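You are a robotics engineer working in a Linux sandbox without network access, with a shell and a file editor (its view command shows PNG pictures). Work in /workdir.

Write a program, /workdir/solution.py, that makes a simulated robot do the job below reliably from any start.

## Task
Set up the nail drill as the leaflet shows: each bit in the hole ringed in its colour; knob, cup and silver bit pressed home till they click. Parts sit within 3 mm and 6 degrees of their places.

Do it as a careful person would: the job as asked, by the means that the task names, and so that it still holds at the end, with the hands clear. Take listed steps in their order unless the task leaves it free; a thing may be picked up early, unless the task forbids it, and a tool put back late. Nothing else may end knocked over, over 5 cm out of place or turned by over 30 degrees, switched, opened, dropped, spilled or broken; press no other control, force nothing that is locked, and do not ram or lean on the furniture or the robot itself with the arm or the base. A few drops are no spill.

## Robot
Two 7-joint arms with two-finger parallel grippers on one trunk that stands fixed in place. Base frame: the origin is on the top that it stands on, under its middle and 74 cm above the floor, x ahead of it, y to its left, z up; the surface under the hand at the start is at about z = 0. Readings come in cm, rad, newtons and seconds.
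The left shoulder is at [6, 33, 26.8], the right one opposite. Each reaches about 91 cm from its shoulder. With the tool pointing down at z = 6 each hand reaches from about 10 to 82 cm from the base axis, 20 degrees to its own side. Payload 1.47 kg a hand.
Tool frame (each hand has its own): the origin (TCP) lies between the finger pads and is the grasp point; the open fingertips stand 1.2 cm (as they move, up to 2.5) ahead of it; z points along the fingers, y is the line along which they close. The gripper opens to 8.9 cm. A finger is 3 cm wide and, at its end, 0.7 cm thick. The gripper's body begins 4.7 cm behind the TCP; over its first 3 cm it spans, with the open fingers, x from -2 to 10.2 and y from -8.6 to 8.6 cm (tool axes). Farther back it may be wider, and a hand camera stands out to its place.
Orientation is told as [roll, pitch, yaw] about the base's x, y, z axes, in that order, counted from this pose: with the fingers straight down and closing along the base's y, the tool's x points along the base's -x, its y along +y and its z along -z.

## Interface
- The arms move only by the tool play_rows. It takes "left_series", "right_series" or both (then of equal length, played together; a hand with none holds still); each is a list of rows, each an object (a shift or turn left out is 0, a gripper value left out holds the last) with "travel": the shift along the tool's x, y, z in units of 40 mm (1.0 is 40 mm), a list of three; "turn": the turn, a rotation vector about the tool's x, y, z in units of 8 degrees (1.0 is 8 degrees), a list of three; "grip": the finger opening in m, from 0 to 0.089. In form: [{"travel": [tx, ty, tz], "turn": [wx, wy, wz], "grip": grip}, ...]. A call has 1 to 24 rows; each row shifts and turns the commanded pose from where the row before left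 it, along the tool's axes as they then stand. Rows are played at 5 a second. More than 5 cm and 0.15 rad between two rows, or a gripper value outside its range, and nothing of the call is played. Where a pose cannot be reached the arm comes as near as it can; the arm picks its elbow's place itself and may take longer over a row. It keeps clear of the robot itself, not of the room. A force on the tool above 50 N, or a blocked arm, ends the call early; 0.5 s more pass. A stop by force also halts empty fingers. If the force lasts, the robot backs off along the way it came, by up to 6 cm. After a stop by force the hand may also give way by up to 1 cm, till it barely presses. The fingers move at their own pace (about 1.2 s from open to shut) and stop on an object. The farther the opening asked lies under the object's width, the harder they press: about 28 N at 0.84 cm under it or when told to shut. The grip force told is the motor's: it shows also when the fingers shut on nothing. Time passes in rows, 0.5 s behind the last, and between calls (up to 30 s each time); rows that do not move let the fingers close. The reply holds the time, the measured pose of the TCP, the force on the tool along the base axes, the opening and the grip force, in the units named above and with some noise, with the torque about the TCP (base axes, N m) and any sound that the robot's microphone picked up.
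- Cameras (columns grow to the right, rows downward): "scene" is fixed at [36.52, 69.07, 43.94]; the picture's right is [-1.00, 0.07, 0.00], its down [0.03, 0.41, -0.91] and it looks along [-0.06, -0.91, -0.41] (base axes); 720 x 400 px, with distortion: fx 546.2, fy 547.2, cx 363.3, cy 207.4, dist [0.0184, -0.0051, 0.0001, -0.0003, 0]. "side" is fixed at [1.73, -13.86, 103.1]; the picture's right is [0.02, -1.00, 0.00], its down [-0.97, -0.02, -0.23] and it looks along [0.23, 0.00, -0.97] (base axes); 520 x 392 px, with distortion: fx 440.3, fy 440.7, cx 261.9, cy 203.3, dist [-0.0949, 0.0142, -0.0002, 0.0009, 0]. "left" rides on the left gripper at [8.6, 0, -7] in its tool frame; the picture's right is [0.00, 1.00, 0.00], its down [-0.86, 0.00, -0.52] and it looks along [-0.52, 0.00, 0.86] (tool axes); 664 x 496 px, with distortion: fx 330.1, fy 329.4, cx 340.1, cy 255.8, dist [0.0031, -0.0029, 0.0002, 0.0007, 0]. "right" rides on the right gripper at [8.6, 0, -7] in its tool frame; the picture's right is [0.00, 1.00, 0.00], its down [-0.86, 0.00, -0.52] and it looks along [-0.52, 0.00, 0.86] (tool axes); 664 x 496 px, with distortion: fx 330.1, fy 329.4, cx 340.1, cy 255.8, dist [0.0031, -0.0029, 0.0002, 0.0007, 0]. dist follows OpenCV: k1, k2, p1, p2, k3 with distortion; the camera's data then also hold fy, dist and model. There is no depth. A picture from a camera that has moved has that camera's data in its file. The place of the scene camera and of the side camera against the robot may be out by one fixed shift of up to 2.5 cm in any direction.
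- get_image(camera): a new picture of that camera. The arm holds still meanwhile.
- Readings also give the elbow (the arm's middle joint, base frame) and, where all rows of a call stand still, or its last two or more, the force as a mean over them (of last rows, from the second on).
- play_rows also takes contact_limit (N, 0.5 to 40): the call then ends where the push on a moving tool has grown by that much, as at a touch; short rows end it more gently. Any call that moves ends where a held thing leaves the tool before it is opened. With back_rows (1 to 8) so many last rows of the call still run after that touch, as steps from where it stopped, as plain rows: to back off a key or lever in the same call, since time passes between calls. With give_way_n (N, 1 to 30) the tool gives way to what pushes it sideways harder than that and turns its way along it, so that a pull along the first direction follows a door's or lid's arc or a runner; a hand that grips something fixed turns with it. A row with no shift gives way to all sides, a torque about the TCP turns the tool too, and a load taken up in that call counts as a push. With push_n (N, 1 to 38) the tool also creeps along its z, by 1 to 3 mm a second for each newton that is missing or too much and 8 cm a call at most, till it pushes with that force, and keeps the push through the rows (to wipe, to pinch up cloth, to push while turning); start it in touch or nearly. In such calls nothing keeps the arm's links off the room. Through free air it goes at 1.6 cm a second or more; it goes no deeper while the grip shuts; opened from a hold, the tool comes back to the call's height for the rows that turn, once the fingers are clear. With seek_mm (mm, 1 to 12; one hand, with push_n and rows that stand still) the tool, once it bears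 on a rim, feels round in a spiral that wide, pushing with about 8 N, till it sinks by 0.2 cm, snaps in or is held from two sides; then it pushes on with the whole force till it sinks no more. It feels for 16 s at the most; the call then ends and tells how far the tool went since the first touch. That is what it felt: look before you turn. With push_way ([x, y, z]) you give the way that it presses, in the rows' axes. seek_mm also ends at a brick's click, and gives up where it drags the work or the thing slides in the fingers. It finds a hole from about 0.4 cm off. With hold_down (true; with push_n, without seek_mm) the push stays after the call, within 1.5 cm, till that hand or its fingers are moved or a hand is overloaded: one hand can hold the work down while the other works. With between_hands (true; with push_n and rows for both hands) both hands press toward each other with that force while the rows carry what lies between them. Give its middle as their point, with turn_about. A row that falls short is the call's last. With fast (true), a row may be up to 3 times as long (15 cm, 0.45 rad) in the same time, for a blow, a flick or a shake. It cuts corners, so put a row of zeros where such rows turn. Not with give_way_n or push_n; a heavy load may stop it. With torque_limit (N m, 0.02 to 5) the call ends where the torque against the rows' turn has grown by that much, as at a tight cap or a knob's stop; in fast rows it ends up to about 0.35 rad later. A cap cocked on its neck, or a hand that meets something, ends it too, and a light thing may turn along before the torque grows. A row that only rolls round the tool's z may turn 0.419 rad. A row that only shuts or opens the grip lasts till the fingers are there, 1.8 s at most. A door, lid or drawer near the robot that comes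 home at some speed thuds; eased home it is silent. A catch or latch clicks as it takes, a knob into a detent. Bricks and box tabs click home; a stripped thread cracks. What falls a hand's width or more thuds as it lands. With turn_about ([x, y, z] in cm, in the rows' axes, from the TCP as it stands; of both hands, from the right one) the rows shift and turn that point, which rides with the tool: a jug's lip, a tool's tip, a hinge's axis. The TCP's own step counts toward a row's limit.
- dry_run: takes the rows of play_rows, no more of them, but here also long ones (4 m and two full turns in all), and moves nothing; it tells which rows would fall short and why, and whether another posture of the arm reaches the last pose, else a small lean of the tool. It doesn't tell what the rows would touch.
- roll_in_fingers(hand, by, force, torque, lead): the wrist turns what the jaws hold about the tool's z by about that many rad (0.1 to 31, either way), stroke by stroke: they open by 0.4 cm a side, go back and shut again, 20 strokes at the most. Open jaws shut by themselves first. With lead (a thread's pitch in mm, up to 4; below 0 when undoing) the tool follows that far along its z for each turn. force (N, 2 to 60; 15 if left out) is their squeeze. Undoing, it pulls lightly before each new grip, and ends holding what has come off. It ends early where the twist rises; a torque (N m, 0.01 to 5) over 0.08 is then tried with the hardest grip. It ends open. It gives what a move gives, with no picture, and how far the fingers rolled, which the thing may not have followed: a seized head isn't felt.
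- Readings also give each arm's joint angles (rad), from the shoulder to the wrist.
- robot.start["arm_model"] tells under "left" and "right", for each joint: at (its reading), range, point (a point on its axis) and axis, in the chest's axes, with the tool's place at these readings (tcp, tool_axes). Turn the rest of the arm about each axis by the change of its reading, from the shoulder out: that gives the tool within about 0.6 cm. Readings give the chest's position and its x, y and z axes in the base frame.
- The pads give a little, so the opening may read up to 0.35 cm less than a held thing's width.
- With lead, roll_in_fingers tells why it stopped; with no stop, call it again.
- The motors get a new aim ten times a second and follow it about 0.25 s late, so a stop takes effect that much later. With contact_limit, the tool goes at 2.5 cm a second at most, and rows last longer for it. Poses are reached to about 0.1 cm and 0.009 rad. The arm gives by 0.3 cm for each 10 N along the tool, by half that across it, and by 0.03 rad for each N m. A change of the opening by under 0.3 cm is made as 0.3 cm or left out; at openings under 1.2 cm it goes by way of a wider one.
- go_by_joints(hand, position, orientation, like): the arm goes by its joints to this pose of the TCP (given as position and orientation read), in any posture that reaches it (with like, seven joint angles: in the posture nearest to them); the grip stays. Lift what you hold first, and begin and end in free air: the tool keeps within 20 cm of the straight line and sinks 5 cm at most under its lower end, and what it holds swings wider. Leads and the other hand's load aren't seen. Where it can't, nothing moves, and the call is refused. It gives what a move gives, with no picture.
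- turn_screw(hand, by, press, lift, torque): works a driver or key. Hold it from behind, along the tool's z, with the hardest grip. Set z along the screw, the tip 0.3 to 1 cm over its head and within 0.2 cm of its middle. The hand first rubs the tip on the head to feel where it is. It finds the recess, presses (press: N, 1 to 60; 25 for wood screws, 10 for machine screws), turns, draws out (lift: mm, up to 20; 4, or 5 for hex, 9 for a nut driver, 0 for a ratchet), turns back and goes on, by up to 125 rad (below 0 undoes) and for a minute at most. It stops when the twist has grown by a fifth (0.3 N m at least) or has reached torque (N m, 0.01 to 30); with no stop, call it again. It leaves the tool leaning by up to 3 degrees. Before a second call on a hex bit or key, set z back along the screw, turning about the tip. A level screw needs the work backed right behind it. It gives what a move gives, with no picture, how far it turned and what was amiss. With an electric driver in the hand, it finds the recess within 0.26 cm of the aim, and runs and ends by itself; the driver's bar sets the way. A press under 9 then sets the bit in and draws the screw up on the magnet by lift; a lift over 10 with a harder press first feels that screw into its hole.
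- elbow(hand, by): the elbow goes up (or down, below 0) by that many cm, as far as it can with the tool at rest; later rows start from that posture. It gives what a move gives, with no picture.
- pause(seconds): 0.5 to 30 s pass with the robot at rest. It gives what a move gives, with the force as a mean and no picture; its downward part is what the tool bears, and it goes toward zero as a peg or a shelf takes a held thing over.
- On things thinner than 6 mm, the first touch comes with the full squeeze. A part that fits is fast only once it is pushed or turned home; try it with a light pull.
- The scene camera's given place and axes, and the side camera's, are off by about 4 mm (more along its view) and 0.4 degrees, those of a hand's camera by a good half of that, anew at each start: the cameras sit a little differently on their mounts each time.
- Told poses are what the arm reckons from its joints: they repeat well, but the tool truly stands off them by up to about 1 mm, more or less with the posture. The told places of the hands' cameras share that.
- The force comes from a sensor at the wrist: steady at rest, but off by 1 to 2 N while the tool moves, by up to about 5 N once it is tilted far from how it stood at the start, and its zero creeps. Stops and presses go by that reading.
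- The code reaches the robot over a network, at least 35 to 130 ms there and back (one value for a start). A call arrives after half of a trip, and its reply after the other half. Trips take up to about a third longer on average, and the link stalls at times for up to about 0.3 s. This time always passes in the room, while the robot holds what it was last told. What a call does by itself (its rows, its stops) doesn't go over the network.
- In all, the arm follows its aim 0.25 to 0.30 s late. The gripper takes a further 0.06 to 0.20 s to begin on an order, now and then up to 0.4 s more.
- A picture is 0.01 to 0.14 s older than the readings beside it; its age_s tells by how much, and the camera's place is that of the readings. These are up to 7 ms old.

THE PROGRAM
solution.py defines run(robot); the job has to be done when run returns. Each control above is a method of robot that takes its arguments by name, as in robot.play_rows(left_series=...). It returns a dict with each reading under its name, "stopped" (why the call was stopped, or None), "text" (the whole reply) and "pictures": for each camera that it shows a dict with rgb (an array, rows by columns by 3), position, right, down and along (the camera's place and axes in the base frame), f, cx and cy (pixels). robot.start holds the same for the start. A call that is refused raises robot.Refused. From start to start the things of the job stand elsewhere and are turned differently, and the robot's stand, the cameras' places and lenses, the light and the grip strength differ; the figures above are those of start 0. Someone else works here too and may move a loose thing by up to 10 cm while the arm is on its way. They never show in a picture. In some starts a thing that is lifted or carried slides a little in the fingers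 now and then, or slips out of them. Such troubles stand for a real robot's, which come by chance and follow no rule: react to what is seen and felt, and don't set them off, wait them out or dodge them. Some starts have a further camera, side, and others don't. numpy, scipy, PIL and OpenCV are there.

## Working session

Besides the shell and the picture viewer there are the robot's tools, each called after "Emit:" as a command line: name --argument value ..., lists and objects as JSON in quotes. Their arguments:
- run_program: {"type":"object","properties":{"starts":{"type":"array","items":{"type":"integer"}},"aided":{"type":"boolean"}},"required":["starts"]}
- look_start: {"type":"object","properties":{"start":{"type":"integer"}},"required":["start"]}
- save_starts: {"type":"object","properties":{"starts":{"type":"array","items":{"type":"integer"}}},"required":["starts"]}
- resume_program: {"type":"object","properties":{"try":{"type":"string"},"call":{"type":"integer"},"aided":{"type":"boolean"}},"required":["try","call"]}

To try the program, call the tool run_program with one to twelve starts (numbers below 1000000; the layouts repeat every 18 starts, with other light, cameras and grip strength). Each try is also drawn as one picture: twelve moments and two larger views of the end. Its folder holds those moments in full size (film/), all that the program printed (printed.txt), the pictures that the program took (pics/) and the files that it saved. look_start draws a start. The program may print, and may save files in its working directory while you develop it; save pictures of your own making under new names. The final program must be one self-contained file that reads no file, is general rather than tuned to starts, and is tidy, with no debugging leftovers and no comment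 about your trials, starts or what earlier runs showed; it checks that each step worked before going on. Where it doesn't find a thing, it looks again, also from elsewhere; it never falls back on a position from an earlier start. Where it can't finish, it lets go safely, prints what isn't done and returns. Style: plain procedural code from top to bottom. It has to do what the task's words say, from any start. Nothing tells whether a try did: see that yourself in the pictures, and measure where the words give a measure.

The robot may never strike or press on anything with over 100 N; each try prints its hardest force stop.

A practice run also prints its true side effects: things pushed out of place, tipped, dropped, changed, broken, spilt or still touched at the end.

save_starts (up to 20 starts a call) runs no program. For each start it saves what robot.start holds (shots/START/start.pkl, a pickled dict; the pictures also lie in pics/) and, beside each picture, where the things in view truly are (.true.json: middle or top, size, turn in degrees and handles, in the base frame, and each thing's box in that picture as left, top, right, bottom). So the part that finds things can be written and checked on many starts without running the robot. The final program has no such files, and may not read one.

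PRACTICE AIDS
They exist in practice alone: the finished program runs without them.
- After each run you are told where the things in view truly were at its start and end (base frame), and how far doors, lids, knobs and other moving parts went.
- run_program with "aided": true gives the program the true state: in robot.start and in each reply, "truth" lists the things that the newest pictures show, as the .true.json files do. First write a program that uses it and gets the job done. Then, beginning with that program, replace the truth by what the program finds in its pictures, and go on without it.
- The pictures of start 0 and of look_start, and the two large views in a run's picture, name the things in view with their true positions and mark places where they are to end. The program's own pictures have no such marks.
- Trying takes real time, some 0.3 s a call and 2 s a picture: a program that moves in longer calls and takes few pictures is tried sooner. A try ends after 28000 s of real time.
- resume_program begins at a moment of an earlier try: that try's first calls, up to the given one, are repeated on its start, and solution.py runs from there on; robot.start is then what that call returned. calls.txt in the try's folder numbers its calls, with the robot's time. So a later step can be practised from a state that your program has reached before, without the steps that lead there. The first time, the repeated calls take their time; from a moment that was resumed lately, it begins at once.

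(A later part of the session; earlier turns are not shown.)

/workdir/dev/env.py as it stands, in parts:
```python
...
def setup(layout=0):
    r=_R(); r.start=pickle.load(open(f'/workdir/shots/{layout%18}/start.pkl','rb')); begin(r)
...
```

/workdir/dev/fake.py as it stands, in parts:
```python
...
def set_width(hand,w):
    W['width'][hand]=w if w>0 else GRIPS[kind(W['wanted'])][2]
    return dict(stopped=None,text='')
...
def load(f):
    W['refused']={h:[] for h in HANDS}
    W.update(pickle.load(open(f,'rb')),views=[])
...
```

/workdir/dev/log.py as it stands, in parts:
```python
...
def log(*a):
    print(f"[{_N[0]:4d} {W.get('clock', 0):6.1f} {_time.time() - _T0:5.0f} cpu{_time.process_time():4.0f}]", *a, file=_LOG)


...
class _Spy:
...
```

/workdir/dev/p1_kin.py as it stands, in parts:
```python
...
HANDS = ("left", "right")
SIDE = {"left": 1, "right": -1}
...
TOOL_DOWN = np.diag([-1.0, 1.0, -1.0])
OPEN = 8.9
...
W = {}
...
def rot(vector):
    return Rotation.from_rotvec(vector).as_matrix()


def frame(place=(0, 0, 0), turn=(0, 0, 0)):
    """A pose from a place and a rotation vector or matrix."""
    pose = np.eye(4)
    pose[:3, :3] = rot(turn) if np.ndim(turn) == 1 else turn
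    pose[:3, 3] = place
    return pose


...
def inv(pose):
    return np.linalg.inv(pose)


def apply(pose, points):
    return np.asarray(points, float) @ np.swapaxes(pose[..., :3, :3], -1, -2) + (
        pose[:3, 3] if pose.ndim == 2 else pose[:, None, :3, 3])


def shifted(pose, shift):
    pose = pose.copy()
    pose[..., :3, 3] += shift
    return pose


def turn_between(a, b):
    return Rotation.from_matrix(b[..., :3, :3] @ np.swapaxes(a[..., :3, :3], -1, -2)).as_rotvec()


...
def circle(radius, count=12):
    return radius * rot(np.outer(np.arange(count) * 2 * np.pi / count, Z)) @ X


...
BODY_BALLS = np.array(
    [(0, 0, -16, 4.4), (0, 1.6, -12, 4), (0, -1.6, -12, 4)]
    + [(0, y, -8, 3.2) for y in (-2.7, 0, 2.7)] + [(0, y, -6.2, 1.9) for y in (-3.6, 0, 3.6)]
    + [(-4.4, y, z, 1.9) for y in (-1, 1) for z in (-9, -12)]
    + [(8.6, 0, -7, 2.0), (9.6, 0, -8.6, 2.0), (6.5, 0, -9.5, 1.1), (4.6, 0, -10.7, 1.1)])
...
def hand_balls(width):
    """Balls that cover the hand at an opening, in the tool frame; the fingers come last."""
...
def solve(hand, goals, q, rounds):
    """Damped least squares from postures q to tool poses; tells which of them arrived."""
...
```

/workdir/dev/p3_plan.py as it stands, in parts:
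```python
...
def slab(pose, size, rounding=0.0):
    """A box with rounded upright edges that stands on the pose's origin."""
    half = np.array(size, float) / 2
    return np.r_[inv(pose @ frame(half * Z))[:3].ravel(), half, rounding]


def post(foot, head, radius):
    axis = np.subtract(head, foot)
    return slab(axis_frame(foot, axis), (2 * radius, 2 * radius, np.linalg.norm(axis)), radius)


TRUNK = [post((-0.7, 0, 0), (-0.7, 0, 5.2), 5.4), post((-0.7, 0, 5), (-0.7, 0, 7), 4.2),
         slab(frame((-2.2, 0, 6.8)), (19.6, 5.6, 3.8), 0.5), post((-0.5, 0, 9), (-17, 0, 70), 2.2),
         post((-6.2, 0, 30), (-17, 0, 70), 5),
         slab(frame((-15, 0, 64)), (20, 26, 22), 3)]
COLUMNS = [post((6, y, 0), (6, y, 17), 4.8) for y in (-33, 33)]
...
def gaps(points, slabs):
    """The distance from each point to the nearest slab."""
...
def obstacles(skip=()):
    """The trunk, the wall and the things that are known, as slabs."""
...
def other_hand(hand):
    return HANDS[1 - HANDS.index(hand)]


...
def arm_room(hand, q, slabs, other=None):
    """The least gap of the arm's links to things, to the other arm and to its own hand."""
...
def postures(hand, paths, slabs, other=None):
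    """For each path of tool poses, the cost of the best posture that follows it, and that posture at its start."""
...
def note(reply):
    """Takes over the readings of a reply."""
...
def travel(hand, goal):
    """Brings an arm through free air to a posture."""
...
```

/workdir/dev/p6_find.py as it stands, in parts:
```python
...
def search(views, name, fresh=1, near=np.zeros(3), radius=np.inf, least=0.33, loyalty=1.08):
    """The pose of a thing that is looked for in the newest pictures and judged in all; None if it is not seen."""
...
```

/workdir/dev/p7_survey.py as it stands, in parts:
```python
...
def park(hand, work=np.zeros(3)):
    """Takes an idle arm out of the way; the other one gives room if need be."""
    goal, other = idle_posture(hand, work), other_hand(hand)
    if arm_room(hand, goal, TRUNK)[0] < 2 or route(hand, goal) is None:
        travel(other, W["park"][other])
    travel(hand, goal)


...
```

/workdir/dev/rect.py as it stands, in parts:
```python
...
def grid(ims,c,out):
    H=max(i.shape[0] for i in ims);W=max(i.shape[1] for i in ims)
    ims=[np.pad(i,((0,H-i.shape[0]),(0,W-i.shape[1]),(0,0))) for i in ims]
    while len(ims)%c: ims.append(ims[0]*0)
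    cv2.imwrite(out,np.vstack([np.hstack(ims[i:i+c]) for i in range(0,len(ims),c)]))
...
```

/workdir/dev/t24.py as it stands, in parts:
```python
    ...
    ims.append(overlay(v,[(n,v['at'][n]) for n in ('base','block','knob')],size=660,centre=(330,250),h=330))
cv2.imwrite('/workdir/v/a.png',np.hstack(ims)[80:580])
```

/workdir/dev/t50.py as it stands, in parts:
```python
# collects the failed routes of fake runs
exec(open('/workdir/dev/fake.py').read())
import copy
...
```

```bash
cd /workdir && grep -l dry_run dev/*.py; cat dev/build.sh; for f in dev/x1.py dev/x2.py dev/x3.py; do echo "--- $f"; head -50 $f; done; grep -h "arm would meet" runs/02[34]*/log.txt | cut -c1-420 | head -8
```

```text
dev/e3.py
dev/log.py
dev/x3.py
#!/bin/bash
cd /workdir; cat dev/p[0-9]_*.py dev/log.py $1 > solution.py; python -m pyflakes solution.py 2>/dev/null; python -c "import ast;ast.parse(open('solution.py').read())"
--- dev/x1.py


def run(robot):
    W.update(_pickle.load(open('/workdir/runs/011_start0/c0060.pkl', "rb")), robot=_Spy(robot), views=[])
    note(robot.start)
    hand = 'left'
    q0 = W['q'][hand].copy()
    g = np.array([0.8716, -0.0346, -0.0122, 2.4379, 0.3491, -0.185, -1.1209])
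    def go(q):
        t = tool_poses(hand, q)[0]
        try:
            note(W['robot'].go_by_joints(hand=hand, position=t[:3, 3].tolist(), orientation=Rotation.from_matrix(t[:3, :3] @ TOOL_DOWN).as_euler("xyz").tolist(), like=q.tolist()))
            print('ok', q.round(2), np.abs(q - W['q'][hand]).max().round(2))
        except robot.Refused as e:
            print('no', q.round(2), e)
    for s in (0.8, 0.6, 0.4, 0.2, 0.4, 0.6, 0.8, 1.0):
        go(q0 + s * (g - q0))
    # accuracy
    hand = 'right'
    travel(hand, postures(hand, frame((30, -30, 20), TOOL_DOWN)[None, None], obstacles())[1][0])
    aim = W['tool'][hand].copy()
    dice = np.random.default_rng(1)
    for i in range(24):
        d = frame(dice.normal(0, 0.1, 3) + Z * (1 if i % 2 == 0 else -1), dice.normal(0, 0.004, 3))
        rows = rows_between(np.eye(4), d, 0.12 if i % 4 == 0 else 0.5) + [{}] * (3 * (i >= 12))
        before = W['tool'][hand]
        play(hand, rows, **(dict(contact_limit=7) if i % 4 == 0 else {}))
        aim = aim @ d
        e, f = inv(aim) @ W['tool'][hand], inv(before @ d) @ W['tool'][hand]
        print(i, e[:3, 3], np.degrees(turn_between(np.eye(4), e)), '|', f[:3, 3], np.degrees(turn_between(np.eye(4), f)))
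--- dev/x2.py


def run(robot):
    import os
    begin(robot)
    dice = np.random.default_rng(os.getpid())
    W["walls"] = [slab(frame((62, 0, 0)), (44, 300, 29)), slab(frame((50, 0, 0)), (54, 300, 8)), slab(frame((0, 0, 0)), (200, 300, 4.5)), wall(X, 70)]
    for hand in HANDS:
        move(hand, (shifted(W["tool"][hand], Z * max(1, 40 - W["tool"][hand][2, 3])), 4))
    for hand in HANDS:
        park(hand)
        set_width(hand, 2.9)
    out, t0 = [], _time.time()
    while _time.time() - t0 < 700:
        hand = HANDS[dice.integers(2)]
        park(other_hand(hand))
        for rep in range(5):
            for _ in range(200):
                k = dice.choice(3, p=(0.45, 0.35, 0.2))
                centre = np.array([(6, 33 * SIDE[hand], 0), (6, -33 * SIDE[hand], 0), (1, 0, 0)][k], float)
                b = dice.uniform(-1.9, 1.9)
                out_dir = rot(Z * b) @ X
                R = rot(Z * (b + dice.uniform(-0.9, 0.9))) @ rot(Y * dice.uniform(0, 1.1)) @ TOOL_DOWN @ rot(Z * (dice.choice([0, np.pi]) + dice.normal(0, 0.3)))
                z = dice.uniform(7, 9)
                tools = np.array([frame(centre + r * out_dir + Z * z, R) for r in np.arange(20, 4, -0.5)])
                slabs = obstacles()
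                c, q = postures(hand, tools[:1, None], slabs)
                if not np.isfinite(c[0]) or free_room(hand, q, slabs)[0] < 1.5 or folded(hand, q)[0] > 0.1:
                    continue
                qs = [q[0]]
                for t in tools[1:]:
                    n, ok = solve(hand, t[None], qs[-1][None], 8)
                    if not ok[0] or min(hand_gaps(t[None], 2.9, slabs))[0] < -0.3 or arm_room(hand, n, slabs)[0] < -2.5:
                        break
                    qs.append(n[0])
                if len(qs) > 6 and (min(hand_gaps(tools[len(qs) - 1][None], 2.9, TRUNK))[0] < 1 or arm_room(hand, qs[-1][None], slabs)[0] < 1):
                    break
            try:
                W["refused"] = {h: [] for h in HANDS}
                travel(hand, qs[0])
            except Trouble:
                continue
            if np.abs(W["q"][hand] - qs[0]).max() > 0.15:
                continue
            reached = 0
            for i in range(len(qs) - 1, 0, -1):
                t = tools[i]
                try:
                    r = note(W["robot"].go_by_joints(hand=hand, position=t[:3, 3].tolist(), orientation=Rotation.from_matrix(t[:3, :3] @ TOOL_DOWN).as_euler("xyz").tolist(), like=qs[i].tolist()))
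                    reached = i
--- dev/x3.py


def run(robot):
    begin(robot)
    W["walls"] = [slab(frame((62, 0, 0)), (44, 300, 29)), slab(frame((50, 0, 0)), (54, 300, 8)), slab(frame((0, 0, 0)), (200, 300, 6)), wall(X, 70)]
    for hand in HANDS:
        move(hand, (shifted(W["tool"][hand], Z * max(1, 40 - W["tool"][hand][2, 3])), 4))
    for hand in HANDS:
        park(hand)
        set_width(hand, 2.9)
    centre = np.array((6, -33, 0.0))
    for hand in ("left", "right"):
        o = other_hand(hand)
        park(hand)
        q = W["park"][o]
        travel(o, np.array([1.9, 0, q[0] + q[2] - 1.9, 1.25, 0, 1.9, q[6]]) if hand == "left" else q)
        for b in (0.0, 0.6, 1.2, 1.75):
            for tilt in (15, 30, -60):
                out = rot(Z * b) @ X
                R = rot(Z * b) @ rot(Y * np.radians(abs(tilt))) @ TOOL_DOWN @ rot(Z * np.pi * (tilt > 0))
                top = frame(centre + 15 * out + 11 * Z, R)
                low = frame(centre + 13 * out + 3.2 * Z, R)
                slabs = obstacles()
                c, q = postures(hand, np.array([[top, top]]), slabs)
                if not np.isfinite(c[0]):
                    log("RES", hand, b, tilt, "no posture")
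                    continue
                try:
                    travel(hand, q[0])
                except Trouble as t:
                    log("RES", hand, b, tilt, t)
                    continue
                poses = [W["tool"][hand], low] + [shifted(low, -0.25 * i * out) for i in range(1, 23)]
                rows = []
                for a, c in zip(poses, poses[1:]):
                    ch = inv(a) @ c
                    rows.append({"travel": (ch[:3, 3] / 4).tolist(), "turn": (turn_between(np.eye(4), ch) / np.radians(8)).tolist()})
                r = W["robot"].r.dry_run(**{hand + "_series": rows})
                bl = hand_balls(2.9)
                g = (gaps(apply(np.array(poses[1:]), bl[:, :3]), COLUMNS) - bl[:, 3])
                log("RES", hand, b, tilt, "cam z", (low @ W["mount"][hand])[2, 3].round(1), "tip z", (apply(low, bl[:, :3])[:, 2] - bl[:, 3]).min().round(1), "gap0", g[0, len(BODY_BALLS):].min().round(2), g[0, :len(BODY_BALLS)].min().round(2), r["text"][:400].replace("\n", " / "))
[ 106  177.9   314 cpu  51]     play l 16 {'contact_limit': 5} [14.69, 40.34, 4.23] F [0.1, 0.0, -0.3] w 2.67 g 0.0   ["left hand out of reach, approached as far as the arm can: row 5 (row 5: the arm would meet the robot's body; short by 0.4 cm and 0.0 rad)"]
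[ 112  184.5   325 cpu  52]     play l 15 {'contact_limit': 5} [14.81, 40.14, 4.0] F [0.1, 0.1, 0.1] w 2.67 g 0.0   ["left hand out of reach, approached as far as the arm can: row 5 (row 5: the arm would meet the robot's body; short by 0.5 cm and 0.0 rad)"]
```

```bash
cd /workdir && cat > dev/x4.py <<'EOF'


def run(robot):
    W.update(_pickle.load(open('/workdir/runs/024_start62/c0031.pkl', "rb")), robot=_Spy(robot), views=[])
    note(robot.start)
    dice, out = np.random.default_rng(3), []

    def pose_at(centre, b, r, z, tilt, swerve, roll):
        R = rot(Z * (b + swerve)) @ rot(Y * tilt) @ TOOL_DOWN @ rot(Z * roll)
        return frame(centre + r * (rot(Z * b) @ X) + Z * z, R)

    for hand, column in (("left", "right"), ("right", "right"), ("left", "left")):
        centre = np.array((6, 33 * SIDE[column], 0.0))
        for h in HANDS:
            park(h)
        park(other_hand(hand), centre)
        for b in np.array((0.3, 1.2) if hand != column else (0.3, 1.3, -0.8)) * -SIDE[column]:
            for flip in (0, np.pi):
                top = pose_at(centre, b, 19, 13, 0.6, 0, flip)
                c, q = postures(hand, top[None, None], obstacles())
                if not np.isfinite(c[0]):
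                    log("RES none", hand, b, flip)
                    continue
                try:
                    travel(hand, q[0])
                except Trouble as t:
                    log("RES", hand, b, flip, t)
                    continue
                for width in (1.9, 2.9, 5):
                    set_width(hand, width)
                    for _ in range(14):
                        args = dice.uniform(2, 8), dice.uniform(0.1, 1.15), dice.normal(0, 0.25), flip + dice.normal(0, 0.15)
                        bb = b + dice.uniform(-0.35, 0.35)
                        poses = [W["tool"][hand]] + [pose_at(centre, bb, r, *args) for r in 17 - 0.45 * np.arange(22)]
                        rows = []
                        for a, c in zip(poses, poses[1:]):
                            ch = inv(a) @ c
                            rows.append({"travel": (ch[:3, 3] / 4).tolist(), "turn": (turn_between(np.eye(4), ch) / np.radians(8)).tolist()})
                        t0 = _time.time()
                        r = robot.dry_run(**{hand + "_series": rows})
                        out.append(dict(hand=hand, column=column, q=dict(W["q"]), width=W["width"][hand], poses=np.array(poses), text=r["text"], args=args, b=bb, took=_time.time() - t0))
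                _pickle.dump(out, open("dry.pkl", "wb"))
                log("RES", hand, column, b, flip, len(out), out[-1]["took"], out[-1]["text"][:700])
EOF
dev/build.sh dev/x4.py; cp runs/024_start62/calls.txt /tmp/; sed -n 29,33p /tmp/calls.txt
```

```text
29 61.2 s get_image
30 65.8 s go_by_joints
31 65.9 s get_image
32 72.9 s play_rows
33 74.3 s go_by_joints
```

Emit:
resume_program --try "024_start62" --call 31 --aided true

```text
start 62: the program ran to its end; ended at 316 s after 750 calls; force stops 0; side effects: none; picture: runs/025_start62/film.png
truly, at the start (base frame, cm): bit block middle [9.2, -14.3, 1.7], turned -101.0 degrees; green bullet bit middle [35.5, 14.6, 3.0], turned 94.0 degrees; yellow barrel bit middle [34.9, 24.2, 2.8], turned 94.0 degrees; pink cone bit middle [35.9, 8.3, 2.8], turned 94.0 degrees; blue ball bit middle [25.5, 18.4, 0.4], turned -125.0 degrees; white flame bit middle [35.7, 11.5, 2.8], turned 94.0 degrees; red drum bit middle [25.9, 3.1, 0.6], turned 33.0 degrees; wire brush middle [36.1, 5.2, 3.7], turned 94.0 degrees; orange sanding sleeve middle [42.0, -0.2, 1.0], turned -64.0 degrees; orange sanding sleeve middle [24.5, -34.7, 1.0], turned 153.0 degrees; purple sanding sleeve middle [14.9, -28.6, 1.0], turned 72.0 degrees; purple sanding sleeve middle [26.8, -42.2, 1.0], turned 109.0 degrees; clear hood middle [48.6, 16.8, 2.8], turned 122.0 degrees; drill handpiece middle [46.2, -41.3, 1.8], turned -7.0 degrees; speed knob middle [45.8, -22.9, 0.9], turned 72.0 degrees; charging cup middle [43.6, -8.6, 1.8], turned 59.0 degrees
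truly, at the end (base frame, cm): bit block middle [9.2, -14.3, 1.7], turned -101.0 degrees; green bullet bit middle [35.5, 14.6, 3.0], turned 94.0 degrees; yellow barrel bit middle [34.9, 24.2, 2.8], turned 94.0 degrees; pink cone bit middle [35.9, 8.3, 2.8], turned 94.0 degrees; blue ball bit middle [25.5, 18.4, 0.4], turned -125.0 degrees; white flame bit middle [35.7, 11.5, 2.8], turned 94.0 degrees; red drum bit middle [25.9, 3.1, 0.6], turned 33.0 degrees; wire brush middle [36.1, 5.2, 3.7], turned 94.0 degrees; orange sanding sleeve middle [42.0, -0.2, 1.0], turned -64.0 degrees; orange sanding sleeve middle [24.5, -34.7, 1.0], turned 153.0 degrees; purple sanding sleeve middle [14.9, -28.6, 1.0], turned 72.0 degrees; purple sanding sleeve middle [26.8, -42.2, 1.0], turned 109.0 degrees; clear hood middle [48.6, 16.8, 2.8], turned 122.0 degrees; drill handpiece middle [46.2, -41.3, 1.8], turned -7.0 degrees; speed knob middle [45.8, -22.9, 0.9], turned 72.0 degrees; charging cup middle [43.6, -8.6, 1.8], turned 59.0 degrees
```

```bash
cd /workdir && grep RES runs/025_start62/log.txt | cut -c1-900 | head -20
```

```text
[   7   86.8   108 cpu   1] RES left right 0.3 0 42 0.8267405033111572 left hand would fall short: row 17, 18, 19, 20, 21, 22 (row 17: the arm would meet the robot's body; short by 0.6 cm and 0.0 rad; no clear posture reaches the last pose from here)
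[  11  100.9   152 cpu   1] RES left right 0.3 3.141592653589793 84 0.8830513954162598 left hand would fall short: row 15, 16, 17, 18, 19, 20, 21, 22 (row 15: the arm would meet the robot's body; short by 0.7 cm and 0.0 rad; no clear posture reaches the last pose from here)
[  19  122.7   209 cpu   2] RES left right 1.2 0 126 1.090101957321167 left hand would fall short: row 11, 12, 13, 14, 15, 16, 17, 18, 19, 20, 21, 22 (row 11: the arm would meet the robot's body; short by 0.4 cm and 0.0 rad; no clear posture reaches the last pose from here)
[  23  136.9   259 cpu   2] RES left right 1.2 3.141592653589793 168 0.9164772033691406 left hand would fall short: row 14, 15, 16, 17, 18, 19, 20, 21, 22 (row 14: the arm would meet the robot's body; short by 0.4 cm and 0.0 rad; no clear posture reaches the last pose from here)
[  31  161.3   315 cpu   3] RES right right 0.3 0 210 1.4102606773376465 right hand would fall short: row 16, 17, 18, 19, 20, 21, 22 (row 16: the arm would meet the robot's body; short by 0.5 cm and 0.0 rad; no clear posture reaches the last pose from here)
[  35  175.2   362 cpu   3] RES right right 0.3 3.141592653589793 252 1.037559986114502 right hand would fall short: row 13, 14, 15, 16, 17, 18, 19, 20, 21, 22 (row 13: the arm would meet the robot's body; short by 0.7 cm and 0.0 rad; no clear posture reaches the last pose from here)
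[  39  189.3   399 cpu   3] RES right right 1.3 0 294 0.6514699459075928 right hand would fall short: row 12, 13, 14, 15, 16, 17, 18, 19, 20, 21, 22 (row 12: the arm would meet the robot's body; short by 0.7 cm and 0.0 rad; no clear posture reaches the last pose from here)
[  43  203.9   441 cpu   4] RES right right 1.3 3.141592653589793 336 0.6560759544372559 right hand would fall short: row 18, 19, 20, 21, 22 (row 18: the arm would meet the robot's body; short by 0.4 cm and 0.0 rad; no clear posture reaches the last pose from here)
[  48  217.9   473 cpu   4] RES right right -0.8 0 378 0.5536634922027588 right hand would fall short: row 8, 9, 10, 11, 12, 13, 14, 15, 16, 17, 18, 19, 20, 21, 22 (row 8: the arm would meet the robot's body; short by 0.7 cm and 0.0 rad; no clear posture reaches the last pose from here)
[  52  230.7   514 cpu   4] RES right right -0.8 3.141592653589793 420 1.0909533500671387 right hand would fall short: row 17, 18, 19, 20, 21, 22 (row 17: the arm would meet the robot's body; short by 0.7 cm and 0.0 rad; no clear posture reaches the last pose from here)
[  57  245.7   554 cpu   5] RES left left -0.3 0 462 0.754500150680542 left hand would fall short: row 12, 13, 14, 15, 16, 17, 18, 19, 20, 21, 22 (row 12: the arm would meet the robot's body; short by 0.4 cm and 0.0 rad; no clear posture reaches the last pose from here)
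[  61  260.0   599 cpu   5] RES left left -0.3 3.141592653589793 504 0.858008623123169 left hand would fall short: row 16, 17, 18, 19, 20, 21, 22 (row 16: the arm would meet the robot's body; short by 0.5 cm and 0.0 rad; no clear posture reaches the last pose from here)
[  65  273.8   636 cpu   5] RES left left -1.3 0 546 0.6877174377441406 left hand would fall short: row 11, 12, 13, 14, 15, 16, 17, 18, 19, 20, 21, 22 (row 11: the arm would meet the robot's body; short by 0.4 cm and 0.0 rad; no clear posture reaches the last pose from here)
[  69  287.8   678 cpu   6] RES left left -1.3 3.141592653589793 588 0.7787032127380371 left hand would fall short: row 19, 20, 21, 22 (row 19: the arm would meet the robot's body; short by 0.7 cm and 0.0 rad; no clear posture reaches the last pose from here)
[  74  301.1   718 cpu   6] RES left left 0.8 0 630 0.7418601512908936 left hand would fall short: row 15, 16, 17, 18, 19, 20, 21, 22 (row 15: the arm would meet the robot's body; short by 0.7 cm and 0.0 rad; no clear posture reaches the last pose from here)
[  78  314.0   754 cpu   6] RES left left 0.8 3.141592653589793 672 0.5663306713104248 left hand would fall short: row 17, 18, 19, 20, 21, 22 (row 17: joint 4 at its end (1 is at the shoulder); short by 0.7 cm and 0.0 rad; no clear posture reaches the last pose from here)
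```

```bash
cd /workdir && cat > dev/t54.py <<'EOF'
exec(open('/workdir/dev/fake.py').read())
import re, collections
setup(8); load('/workdir/runs/024_start62/c0031.pkl')
D=pickle.load(open('/workdir/runs/025_start62/dry.pkl','rb'))
S=[];why=collections.Counter()
for d in D:
    m=re.search(r"\(row (\d+): ([^;]*); short by ([\d.]+) cm and ([\d.]+) rad",d['text'])
    if not m: why['none']+=1; continue
    why[m[2]]+=1
    if 'body' not in m[2] or int(m[1])<2: continue
    i=int(m[1]); out=rot(Z*d['b'])@X
    d['limit']=shifted(d['poses'][i],out*float(m[3])); d['short']=float(m[3]); S.append(d)
print(why,len(S))
for d in S:
    c=np.array((6,33*SIDE[d['column']],0)); bl=hand_balls(d['width']); P=apply(d['limit'],bl[:,:3])
    g=gaps(P,COLUMNS)-bl[:,3]; k=g.argmin(); d['g']=g[k]; d['k']=k; d['z']=P[k,2]
    d['gb']=g[:len(BODY_BALLS)].min(); d['gf']=g[len(BODY_BALLS):].min()
    bo=hand_balls(OPEN); d['go']=(gaps(apply(d['limit'],bo[:,:3]),COLUMNS)-bo[:,3]).min()
    q=d['q'][d['hand']][None]
    for p in list(d['poses'][1:2])+[d['limit']]: q,ok=solve(d['hand'],p[None],q,20)
    d['ql']=q[0]; W['q']=d['q']; d['room']=arm_room(d['hand'],q,TRUNK)[0]
pickle.dump(S,open('/tmp/S.pkl','wb'))
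import matplotlib; matplotlib.use('Agg'); import matplotlib.pyplot as plt
f,a=plt.subplots(2,3,figsize=(15,9))
A=lambda k:np.array([d[k] for d in S]); cross=np.array([d['hand']!=d['column'] for d in S]); args=A('args'); bb=np.array([d['b']*-SIDE[d['column']] for d in S])
for ax,(x,y,c,t) in zip(a.ravel(),[(A('z'),A('g'),A('width'),'gap vs z (width)'),(args[:,1],A('g'),A('width'),'gap vs tilt'),(bb,A('g'),cross,'gap vs bearing (cross)'),(A('z'),A('go'),A('width'),'open gap vs z'),(A('room'),A('g'),cross,'gap vs arm room'),(A('gb'),A('gf'),A('width'),'finger vs body')]):
    s=ax.scatter(x,y,c=c,s=9,cmap='jet'); ax.set_title(t); ax.grid()
plt.tight_layout(); plt.savefig('/workdir/v/a.png',dpi=80)
EOF
python dev/t54.py
```

```text
Counter({"the arm would meet the robot's body": 611, 'joint 2, 4 at its end (1 is at the shoulder)': 33, 'the arm is stretched': 11, 'the arm would meet the other arm': 11, 'joint 4 at its end (1 is at the shoulder)': 5, 'joint 6 at its end (1 is at the shoulder)': 1}) 591Traceback (most recent call last):
  File "/workdir/dev/t54.py", line 23, in <module>
    import matplotlib; matplotlib.use('Agg'); import matplotlib.pyplot as plt
    ^^^^^^^^^^^^^^^^^
ModuleNotFoundError: No module named 'matplotlib'
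```

```bash
cd /workdir && cat > dev/plot.py <<'EOF'
import cv2, numpy as np
def scatter(x,y,c,title,size=(480,380)):
    w,h=size; im=np.full((h,w,3),255,np.uint8); x,y,c=(np.asarray(v,float) for v in (x,y,c))
    def lim(v):
        lo,hi=v.min(),v.max(); m=0.04*(hi-lo)+1e-6; return lo-m,hi+m
    (x0,x1),(y0,y1)=lim(x),lim(y)
    U=lambda v:(45+(v-x0)/(x1-x0)*(w-55)); V=lambda v:(h-25-(v-y0)/(y1-y0)*(h-45))
    def ticks(a,b):
        s=10**np.floor(np.log10((b-a)/4)); s*=[k for k in (1,2,5,10) if (b-a)/(s*k)<9][0]; return np.arange(np.ceil(a/s)*s,b,s)
    for t in ticks(x0,x1): cv2.line(im,(int(U(t)),20),(int(U(t)),h-25),(225,225,225)); cv2.putText(im,f"{t:.3g}",(int(U(t))-10,h-8),0,0.4,(0,0,0))
    for t in ticks(y0,y1): cv2.line(im,(45,int(V(t))),(w-10,int(V(t))),(225,225,225)); cv2.putText(im,f"{t:.3g}",(3,int(V(t))+4),0,0.4,(0,0,0))
    col=cv2.applyColorMap((255*(c-c.min())/(np.ptp(c)+1e-9)).astype(np.uint8)[:,None],cv2.COLORMAP_JET)[:,0]
    for a,b,k in zip(U(x),V(y),col): cv2.circle(im,(int(a),int(b)),2,tuple(int(0.85*t) for t in k),-1,cv2.LINE_AA)
    cv2.putText(im,title,(50,14),0,0.5,(0,0,0)); return im
def panels(items,cols=3):
    ims=[scatter(*i) for i in items]
    while len(ims)%cols: ims.append(0*ims[0])
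    cv2.imwrite('/workdir/v/a.png',np.vstack([np.hstack(ims[i:i+cols]) for i in range(0,len(ims),cols)]))
EOF
python - <<'EOF'
s=open('/workdir/dev/t54.py').read()
s=s[:s.index('import matplotlib')]+'''from plot import panels
A=lambda k:np.array([d[k] for d in S]); cross=np.array([d['hand']!=d['column'] for d in S]); args=A('args'); bb=np.array([d['b']*-SIDE[d['column']] for d in S])
panels([(A('z'),A('g'),A('width'),'gap vs z (width)'),(args[:,1],A('g'),A('width'),'gap vs tilt'),(bb,A('g'),cross,'gap vs bearing (cross)'),(A('z'),A('go'),A('width'),'open gap vs z'),(A('room'),A('g'),cross,'gap vs arm room'),(A('gb'),A('gf'),A('width'),'finger vs body')])
'''
open('/workdir/dev/t54.py','w').write(s)
EOF
python dev/t54.py
```

```text
Counter({"the arm would meet the robot's body": 611, 'joint 2, 4 at its end (1 is at the shoulder)': 33, 'the arm is stretched': 11, 'the arm would meet the other arm': 11, 'joint 4 at its end (1 is at the shoulder)': 5, 'joint 6 at its end (1 is at the shoulder)': 1}) 591
```

View /workdir/v/a.png

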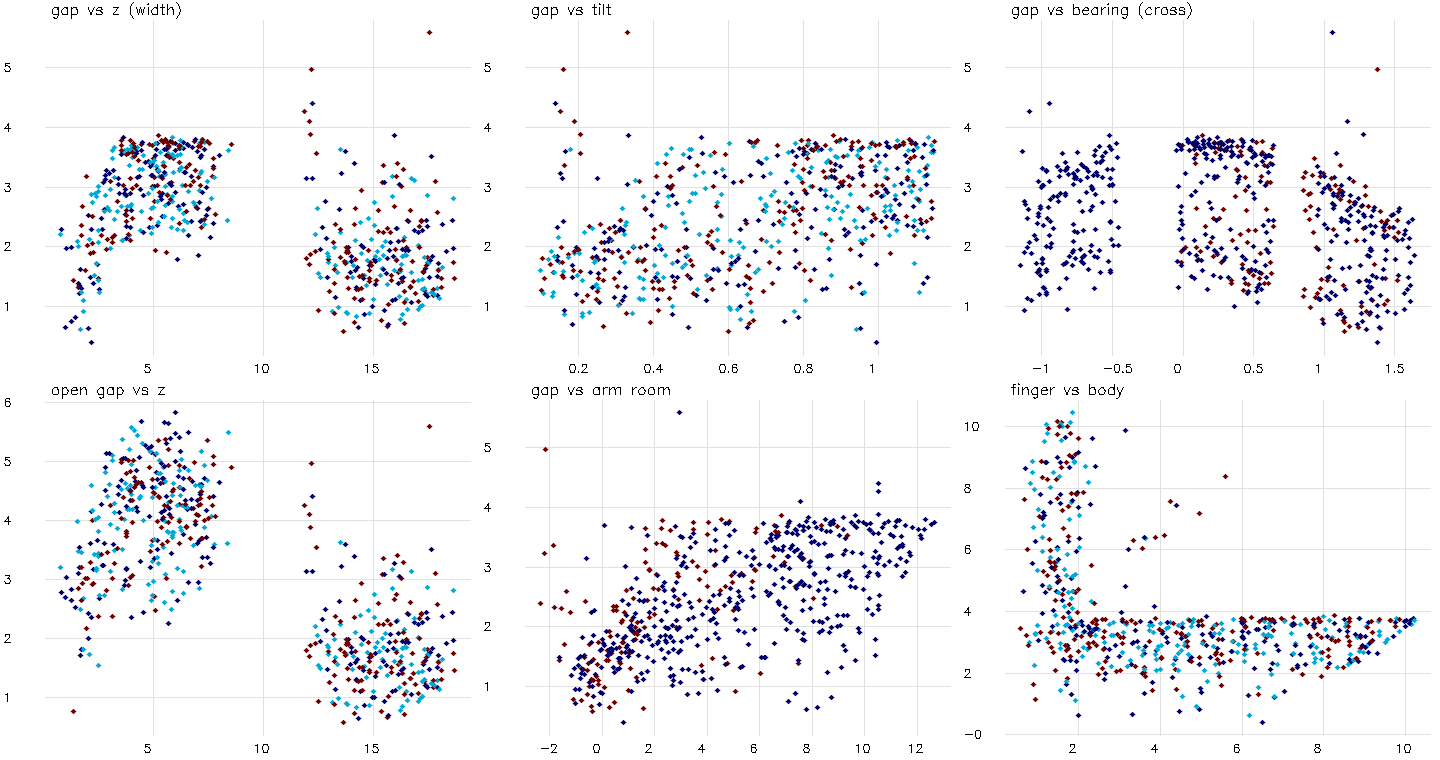

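```bash
cd /workdir && cat > dev/t55.py <<'EOF'
exec(open('/workdir/dev/fake.py').read())
from plot import panels
setup(8); load('/workdir/runs/024_start62/c0031.pkl')
S=pickle.load(open('/tmp/S.pkl','rb'))
S=[d for d in S if d['gb']>2.6 and d['room']>1.5]
P=[]
for d in S:
    c=np.array((6,33*SIDE[d['column']],0)); bl=hand_balls(d['width']); P.append(apply(d['limit'],bl[d['k'],:3])-c)
P=np.array(P); A=lambda k:np.array([d[k] for d in S]); side=np.array([SIDE[d['column']] for d in S]); r=np.linalg.norm(P[:,:2],axis=1); args=A('args'); b=np.arctan2(P[:,1],P[:,0])
hi=P[:,2]>3.8; fr=np.abs(b)<0.5
panels([(P[hi,0],P[hi,1],side[hi],'xy z>3.8 (side)'),(b[hi],r[hi],side[hi],'r vs b z>3.8 (side)'),(b[hi],r[hi],P[hi,2],'r vs b (z)'),(r[fr],P[fr,2],A('width')[fr],'front r-z (width)'),(r[fr],P[fr,2],args[fr,1],'front r-z (tilt)'),(r[~fr],P[~fr,2],np.abs(b[~fr]),'sides r-z (b)')])
EOF
python dev/t55.py
```

```text
(no output)
```

View /workdir/v/a.png

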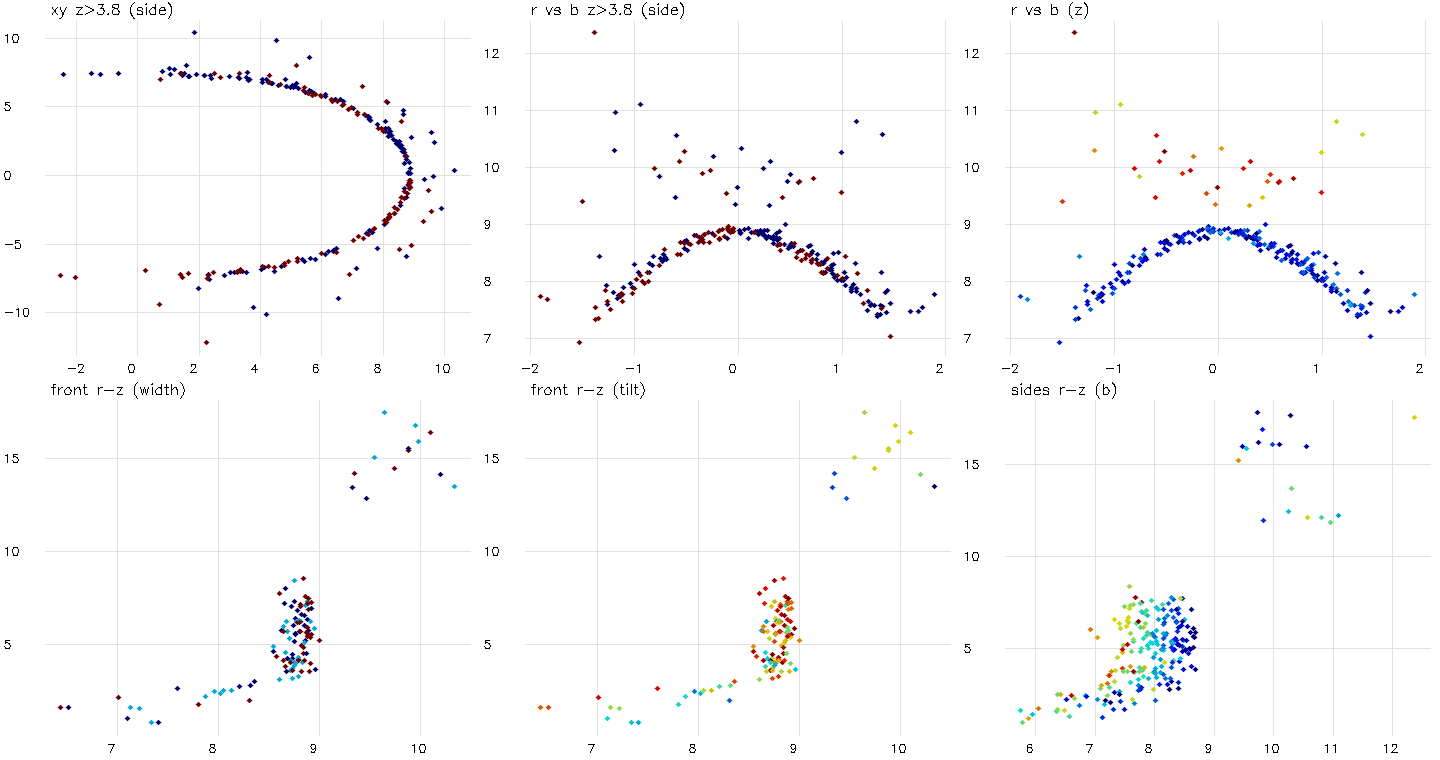

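```bash
cd /workdir && cat > dev/t56.py <<'EOF'
exec(open('/workdir/dev/fake.py').read())
from plot import panels
from scipy.optimize import least_squares
setup(8); load('/workdir/runs/024_start62/c0031.pkl')
S=pickle.load(open('/tmp/S.pkl','rb'))
A=lambda k:np.array([d[k] for d in S]); args=A('args')
B=np.array([hand_balls(d['width']) for d in S]); C=np.array([(6,33*SIDE[d['column']],0) for d in S])
P=np.array([apply(d['limit'],b[:,:3]) for d,b in zip(S,B)])-C[:,None]; nb=len(BODY_BALLS)
def seg(P,a,b):
    a,b=np.array(a,float),np.array(b,float); t=np.clip((P-a)@(b-a)/((b-a)@(b-a)+1e-9),0,1); return np.linalg.norm(P-a-t[...,None]*(b-a),axis=-1)
def parts(x):
    ga=seg(P,(x[0],0,x[1]),(-8,0,x[2]))-x[3]-B[...,3]
    gb=seg(P,(x[4],0,x[5]),(x[4],0,x[6]))-x[7]-B[...,3]
    ga[:,:nb]+=x[8]; gb[:,:nb]+=x[8]
    return ga,gb
def res(x):
    ga,gb=parts(x); return np.minimum(ga.min(1),gb.min(1))
r=least_squares(res,[1.6,6,6,7,0,8,16,6.5,0],loss='cauchy',f_scale=0.15); x=r.x; print(x.round(2)); e=res(x); print(np.percentile(e,[1,5,25,50,75,95,99]).round(2))
ga,gb=parts(x); g=np.minimum(ga,gb); k=g.argmin(1); which=(gb.min(1)<ga.min(1))
z=P[np.arange(len(P)),k,2]
panels([(z,e,which,'res vs z (upper)'),(k,e,which,'res vs ball'),(A('room'),e,k<nb,'res vs room (body)'),(args[:,1],e,np.abs(args[:,3])>1.5,'res vs tilt (flip)'),(A('width'),e,k<nb,'res vs width'),(A('b'),e,k<nb,'res vs b')])
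EOF
python dev/t56.py
```

```text
[   1.58    5.63    8.4     7.03    0.72 -125.64   16.07    4.96   -0.91]
[-0.83 -0.54 -0.11 -0.    0.13  0.45  2.12]
```

View /workdir/v/a.png

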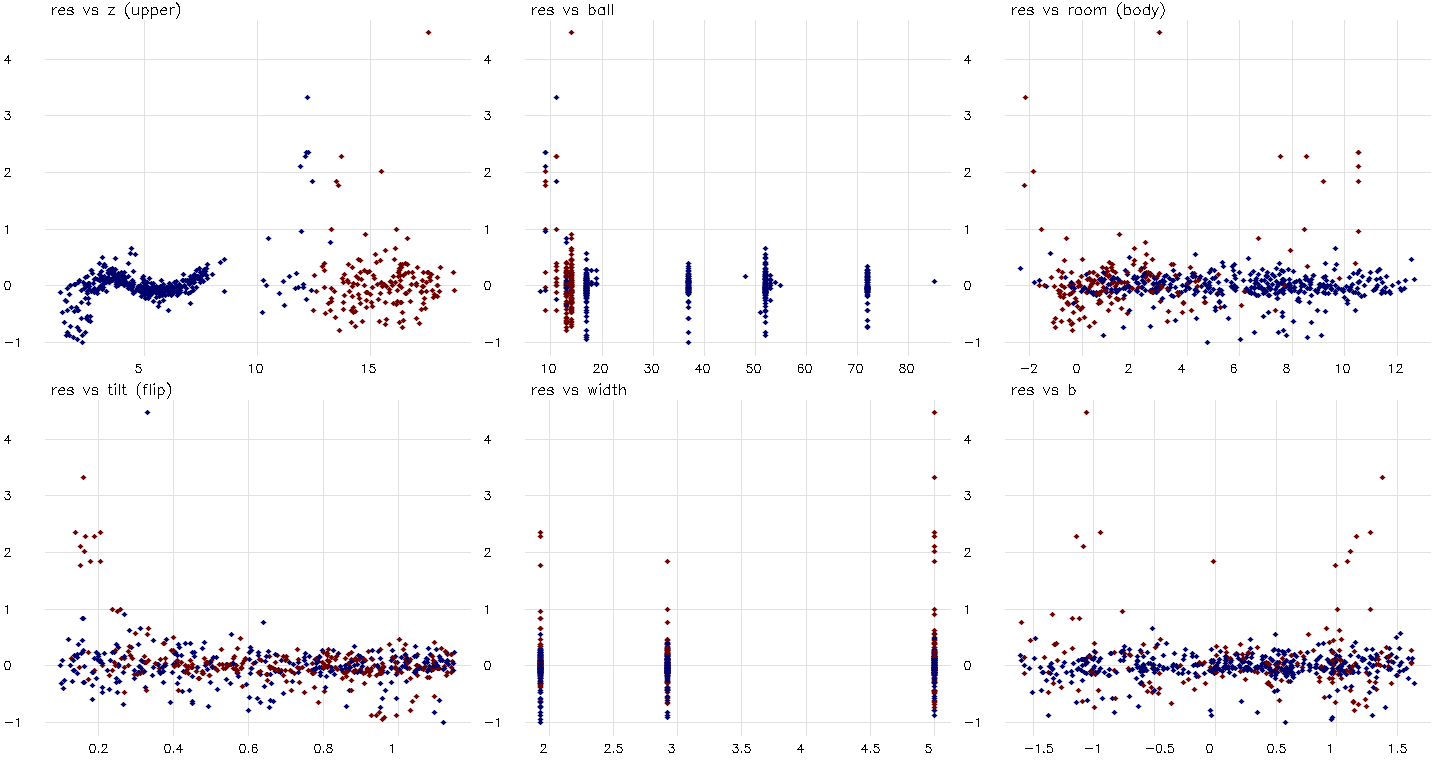

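```bash
cd /workdir && python - <<'EOF'
s=open('dev/t56.py').read()
a=s.index('def parts'); b=s.index('def res')
s=s[:a]+'''def g64(P,sl):
    x,y,z=(np.abs(P@sl[4*i:4*i+3]+sl[4*i+3])-sl[12+i] for i in range(3)); x,y=x+sl[15],y+sl[15]
    side=np.hypot(np.maximum(x,0),np.maximum(y,0))+np.minimum(np.maximum(x,y),0)-sl[15]
    return np.hypot(np.maximum(side,0),np.maximum(z,0))+np.minimum(np.maximum(side,z),0)
def parts(x):
    ga=g64(P,slab(frame((x[0]-10,0,x[1])),(20,2*x[3],x[2]-x[1]),x[3]))-x[5]-B[...,3]
    gb=g64(P,post((x[4],0,x[1]),(x[4],0,x[6]),x[7]))-x[5]-B[...,3]
    ga[:,:nb]+=x[8]
    return ga,gb
'''+s[b:].replace('[1.6,6,6,7,0,8,16,6.5,0]','[6.5,4,8,5,0.7,2,20,4,0]')
open('dev/t56.py','w').write(s)
EOF
python dev/t56.py
```

```text
[ 8.01  3.71  8.72  6.38  0.7   0.54 16.7   5.37 -0.65]
[-0.67 -0.34 -0.07  0.    0.08  0.38  2.  ]
```

View /workdir/v/a.png

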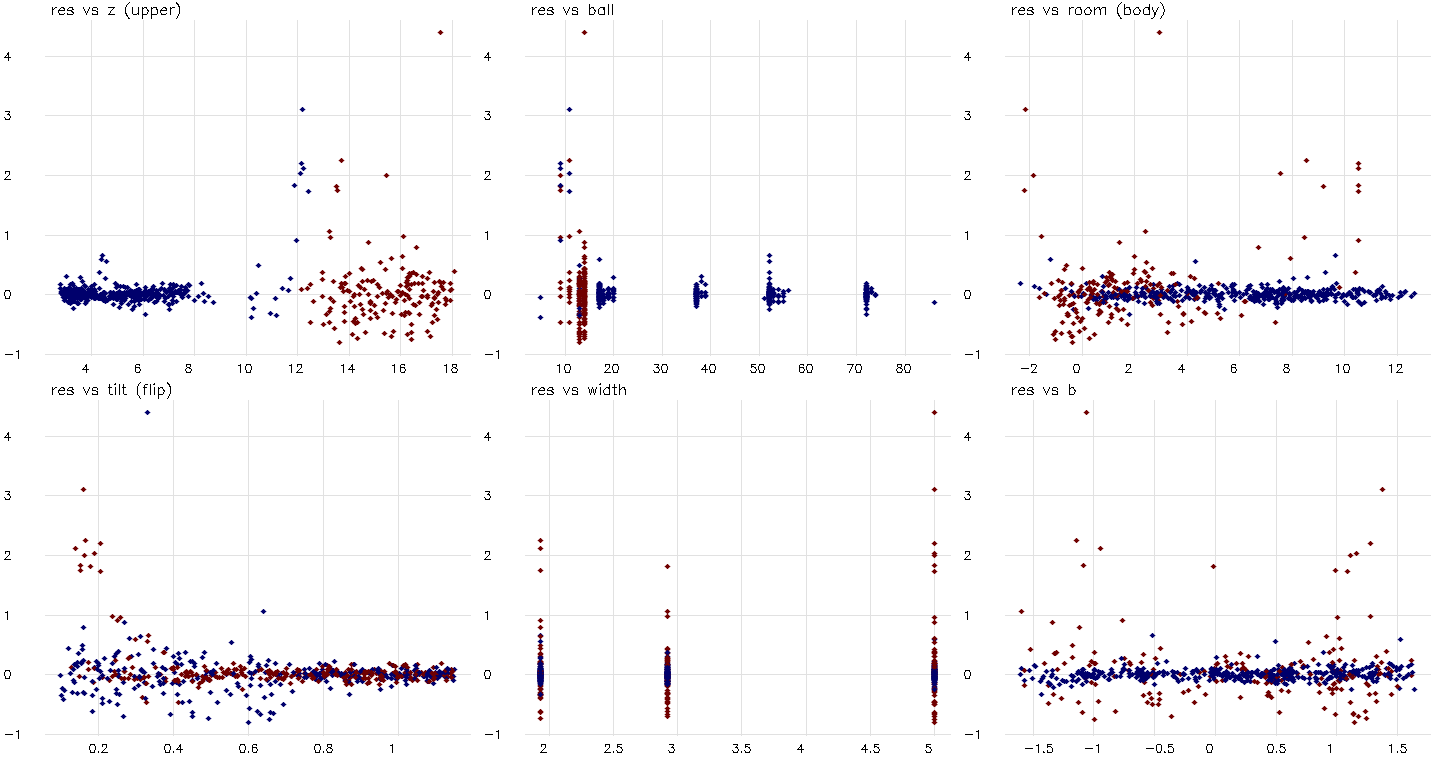

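```bash
cd /workdir && grep -n "COLUMNS\|TRUNK" dev/p*.py && cat dev/ed.py && cat dev/t35.py
```

```text
dev/p3_plan.py:16:TRUNK = [post((-0.7, 0, 0), (-0.7, 0, 5.2), 5.4), post((-0.7, 0, 5), (-0.7, 0, 7), 4.2),
dev/p3_plan.py:20:COLUMNS = [post((6, y, 0), (6, y, 17), 4.8) for y in (-33, 33)]
dev/p3_plan.py:21:TRUNK += COLUMNS + [part for y in (-33, 33) for part in (post((6, y, 0), (6, y, 1.4), 6.5), slab(frame((-1, y, 0)), (6, 6, 8)))]
dev/p3_plan.py:37:    slabs = TRUNK + W["walls"]
dev/p3_plan.py:56:    return TRUNK + [one for name, pose in W["at"].items() if name not in skip for one in slabs_of(name, pose)]
dev/p3_plan.py:123:    column = (gaps(apply(ends.reshape(-1, 4, 4), balls[:, :3]), COLUMNS) - balls[:, 3]).reshape(len(paths), -1).min(1)
dev/p6_find.py:76:        arms = cover(view, TRUNK, (np.vstack([balls[0][:17], balls[1]]), np.r_[ARM_BALLS[:17, 4], ARM_BALLS[:, 4]] + 0.5), 0.2)
dev/p7_survey.py:172:    if arm_room(hand, goal, TRUNK)[0] < 2 or route(hand, goal) is None:
def sub(f,a,b,c=1):
    f='/workdir/dev/'+f if not f.startswith('/') else f
    s=open(f).read(); assert a in s,(f,a); assert c!=1 or s.count(a)==1,('many',f,a); open(f,'w').write(s.replace(a,b))
def cut(f,a,b,new):
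    """replace from the start of a up to the start of b"""
    f='/workdir/dev/'+f if not f.startswith('/') else f; s=open(f).read(); i=s.index(a); j=s.index(b,i+1) if b else len(s); open(f,'w').write(s[:i]+new+s[j:])
exec(open('/workdir/dev/fake.py').read())
for d in sys.argv[1:]:
    L=int(d.split('start')[1])%18; setup(L)
    load(sorted(glob.glob(f'/workdir/runs/{d}/c0*.pkl'))[0]); W['refused']={h:[] for h in HANDS}
    print(d,end=' '); brief(list(SEATS2.items())); print(W['faults'])
```

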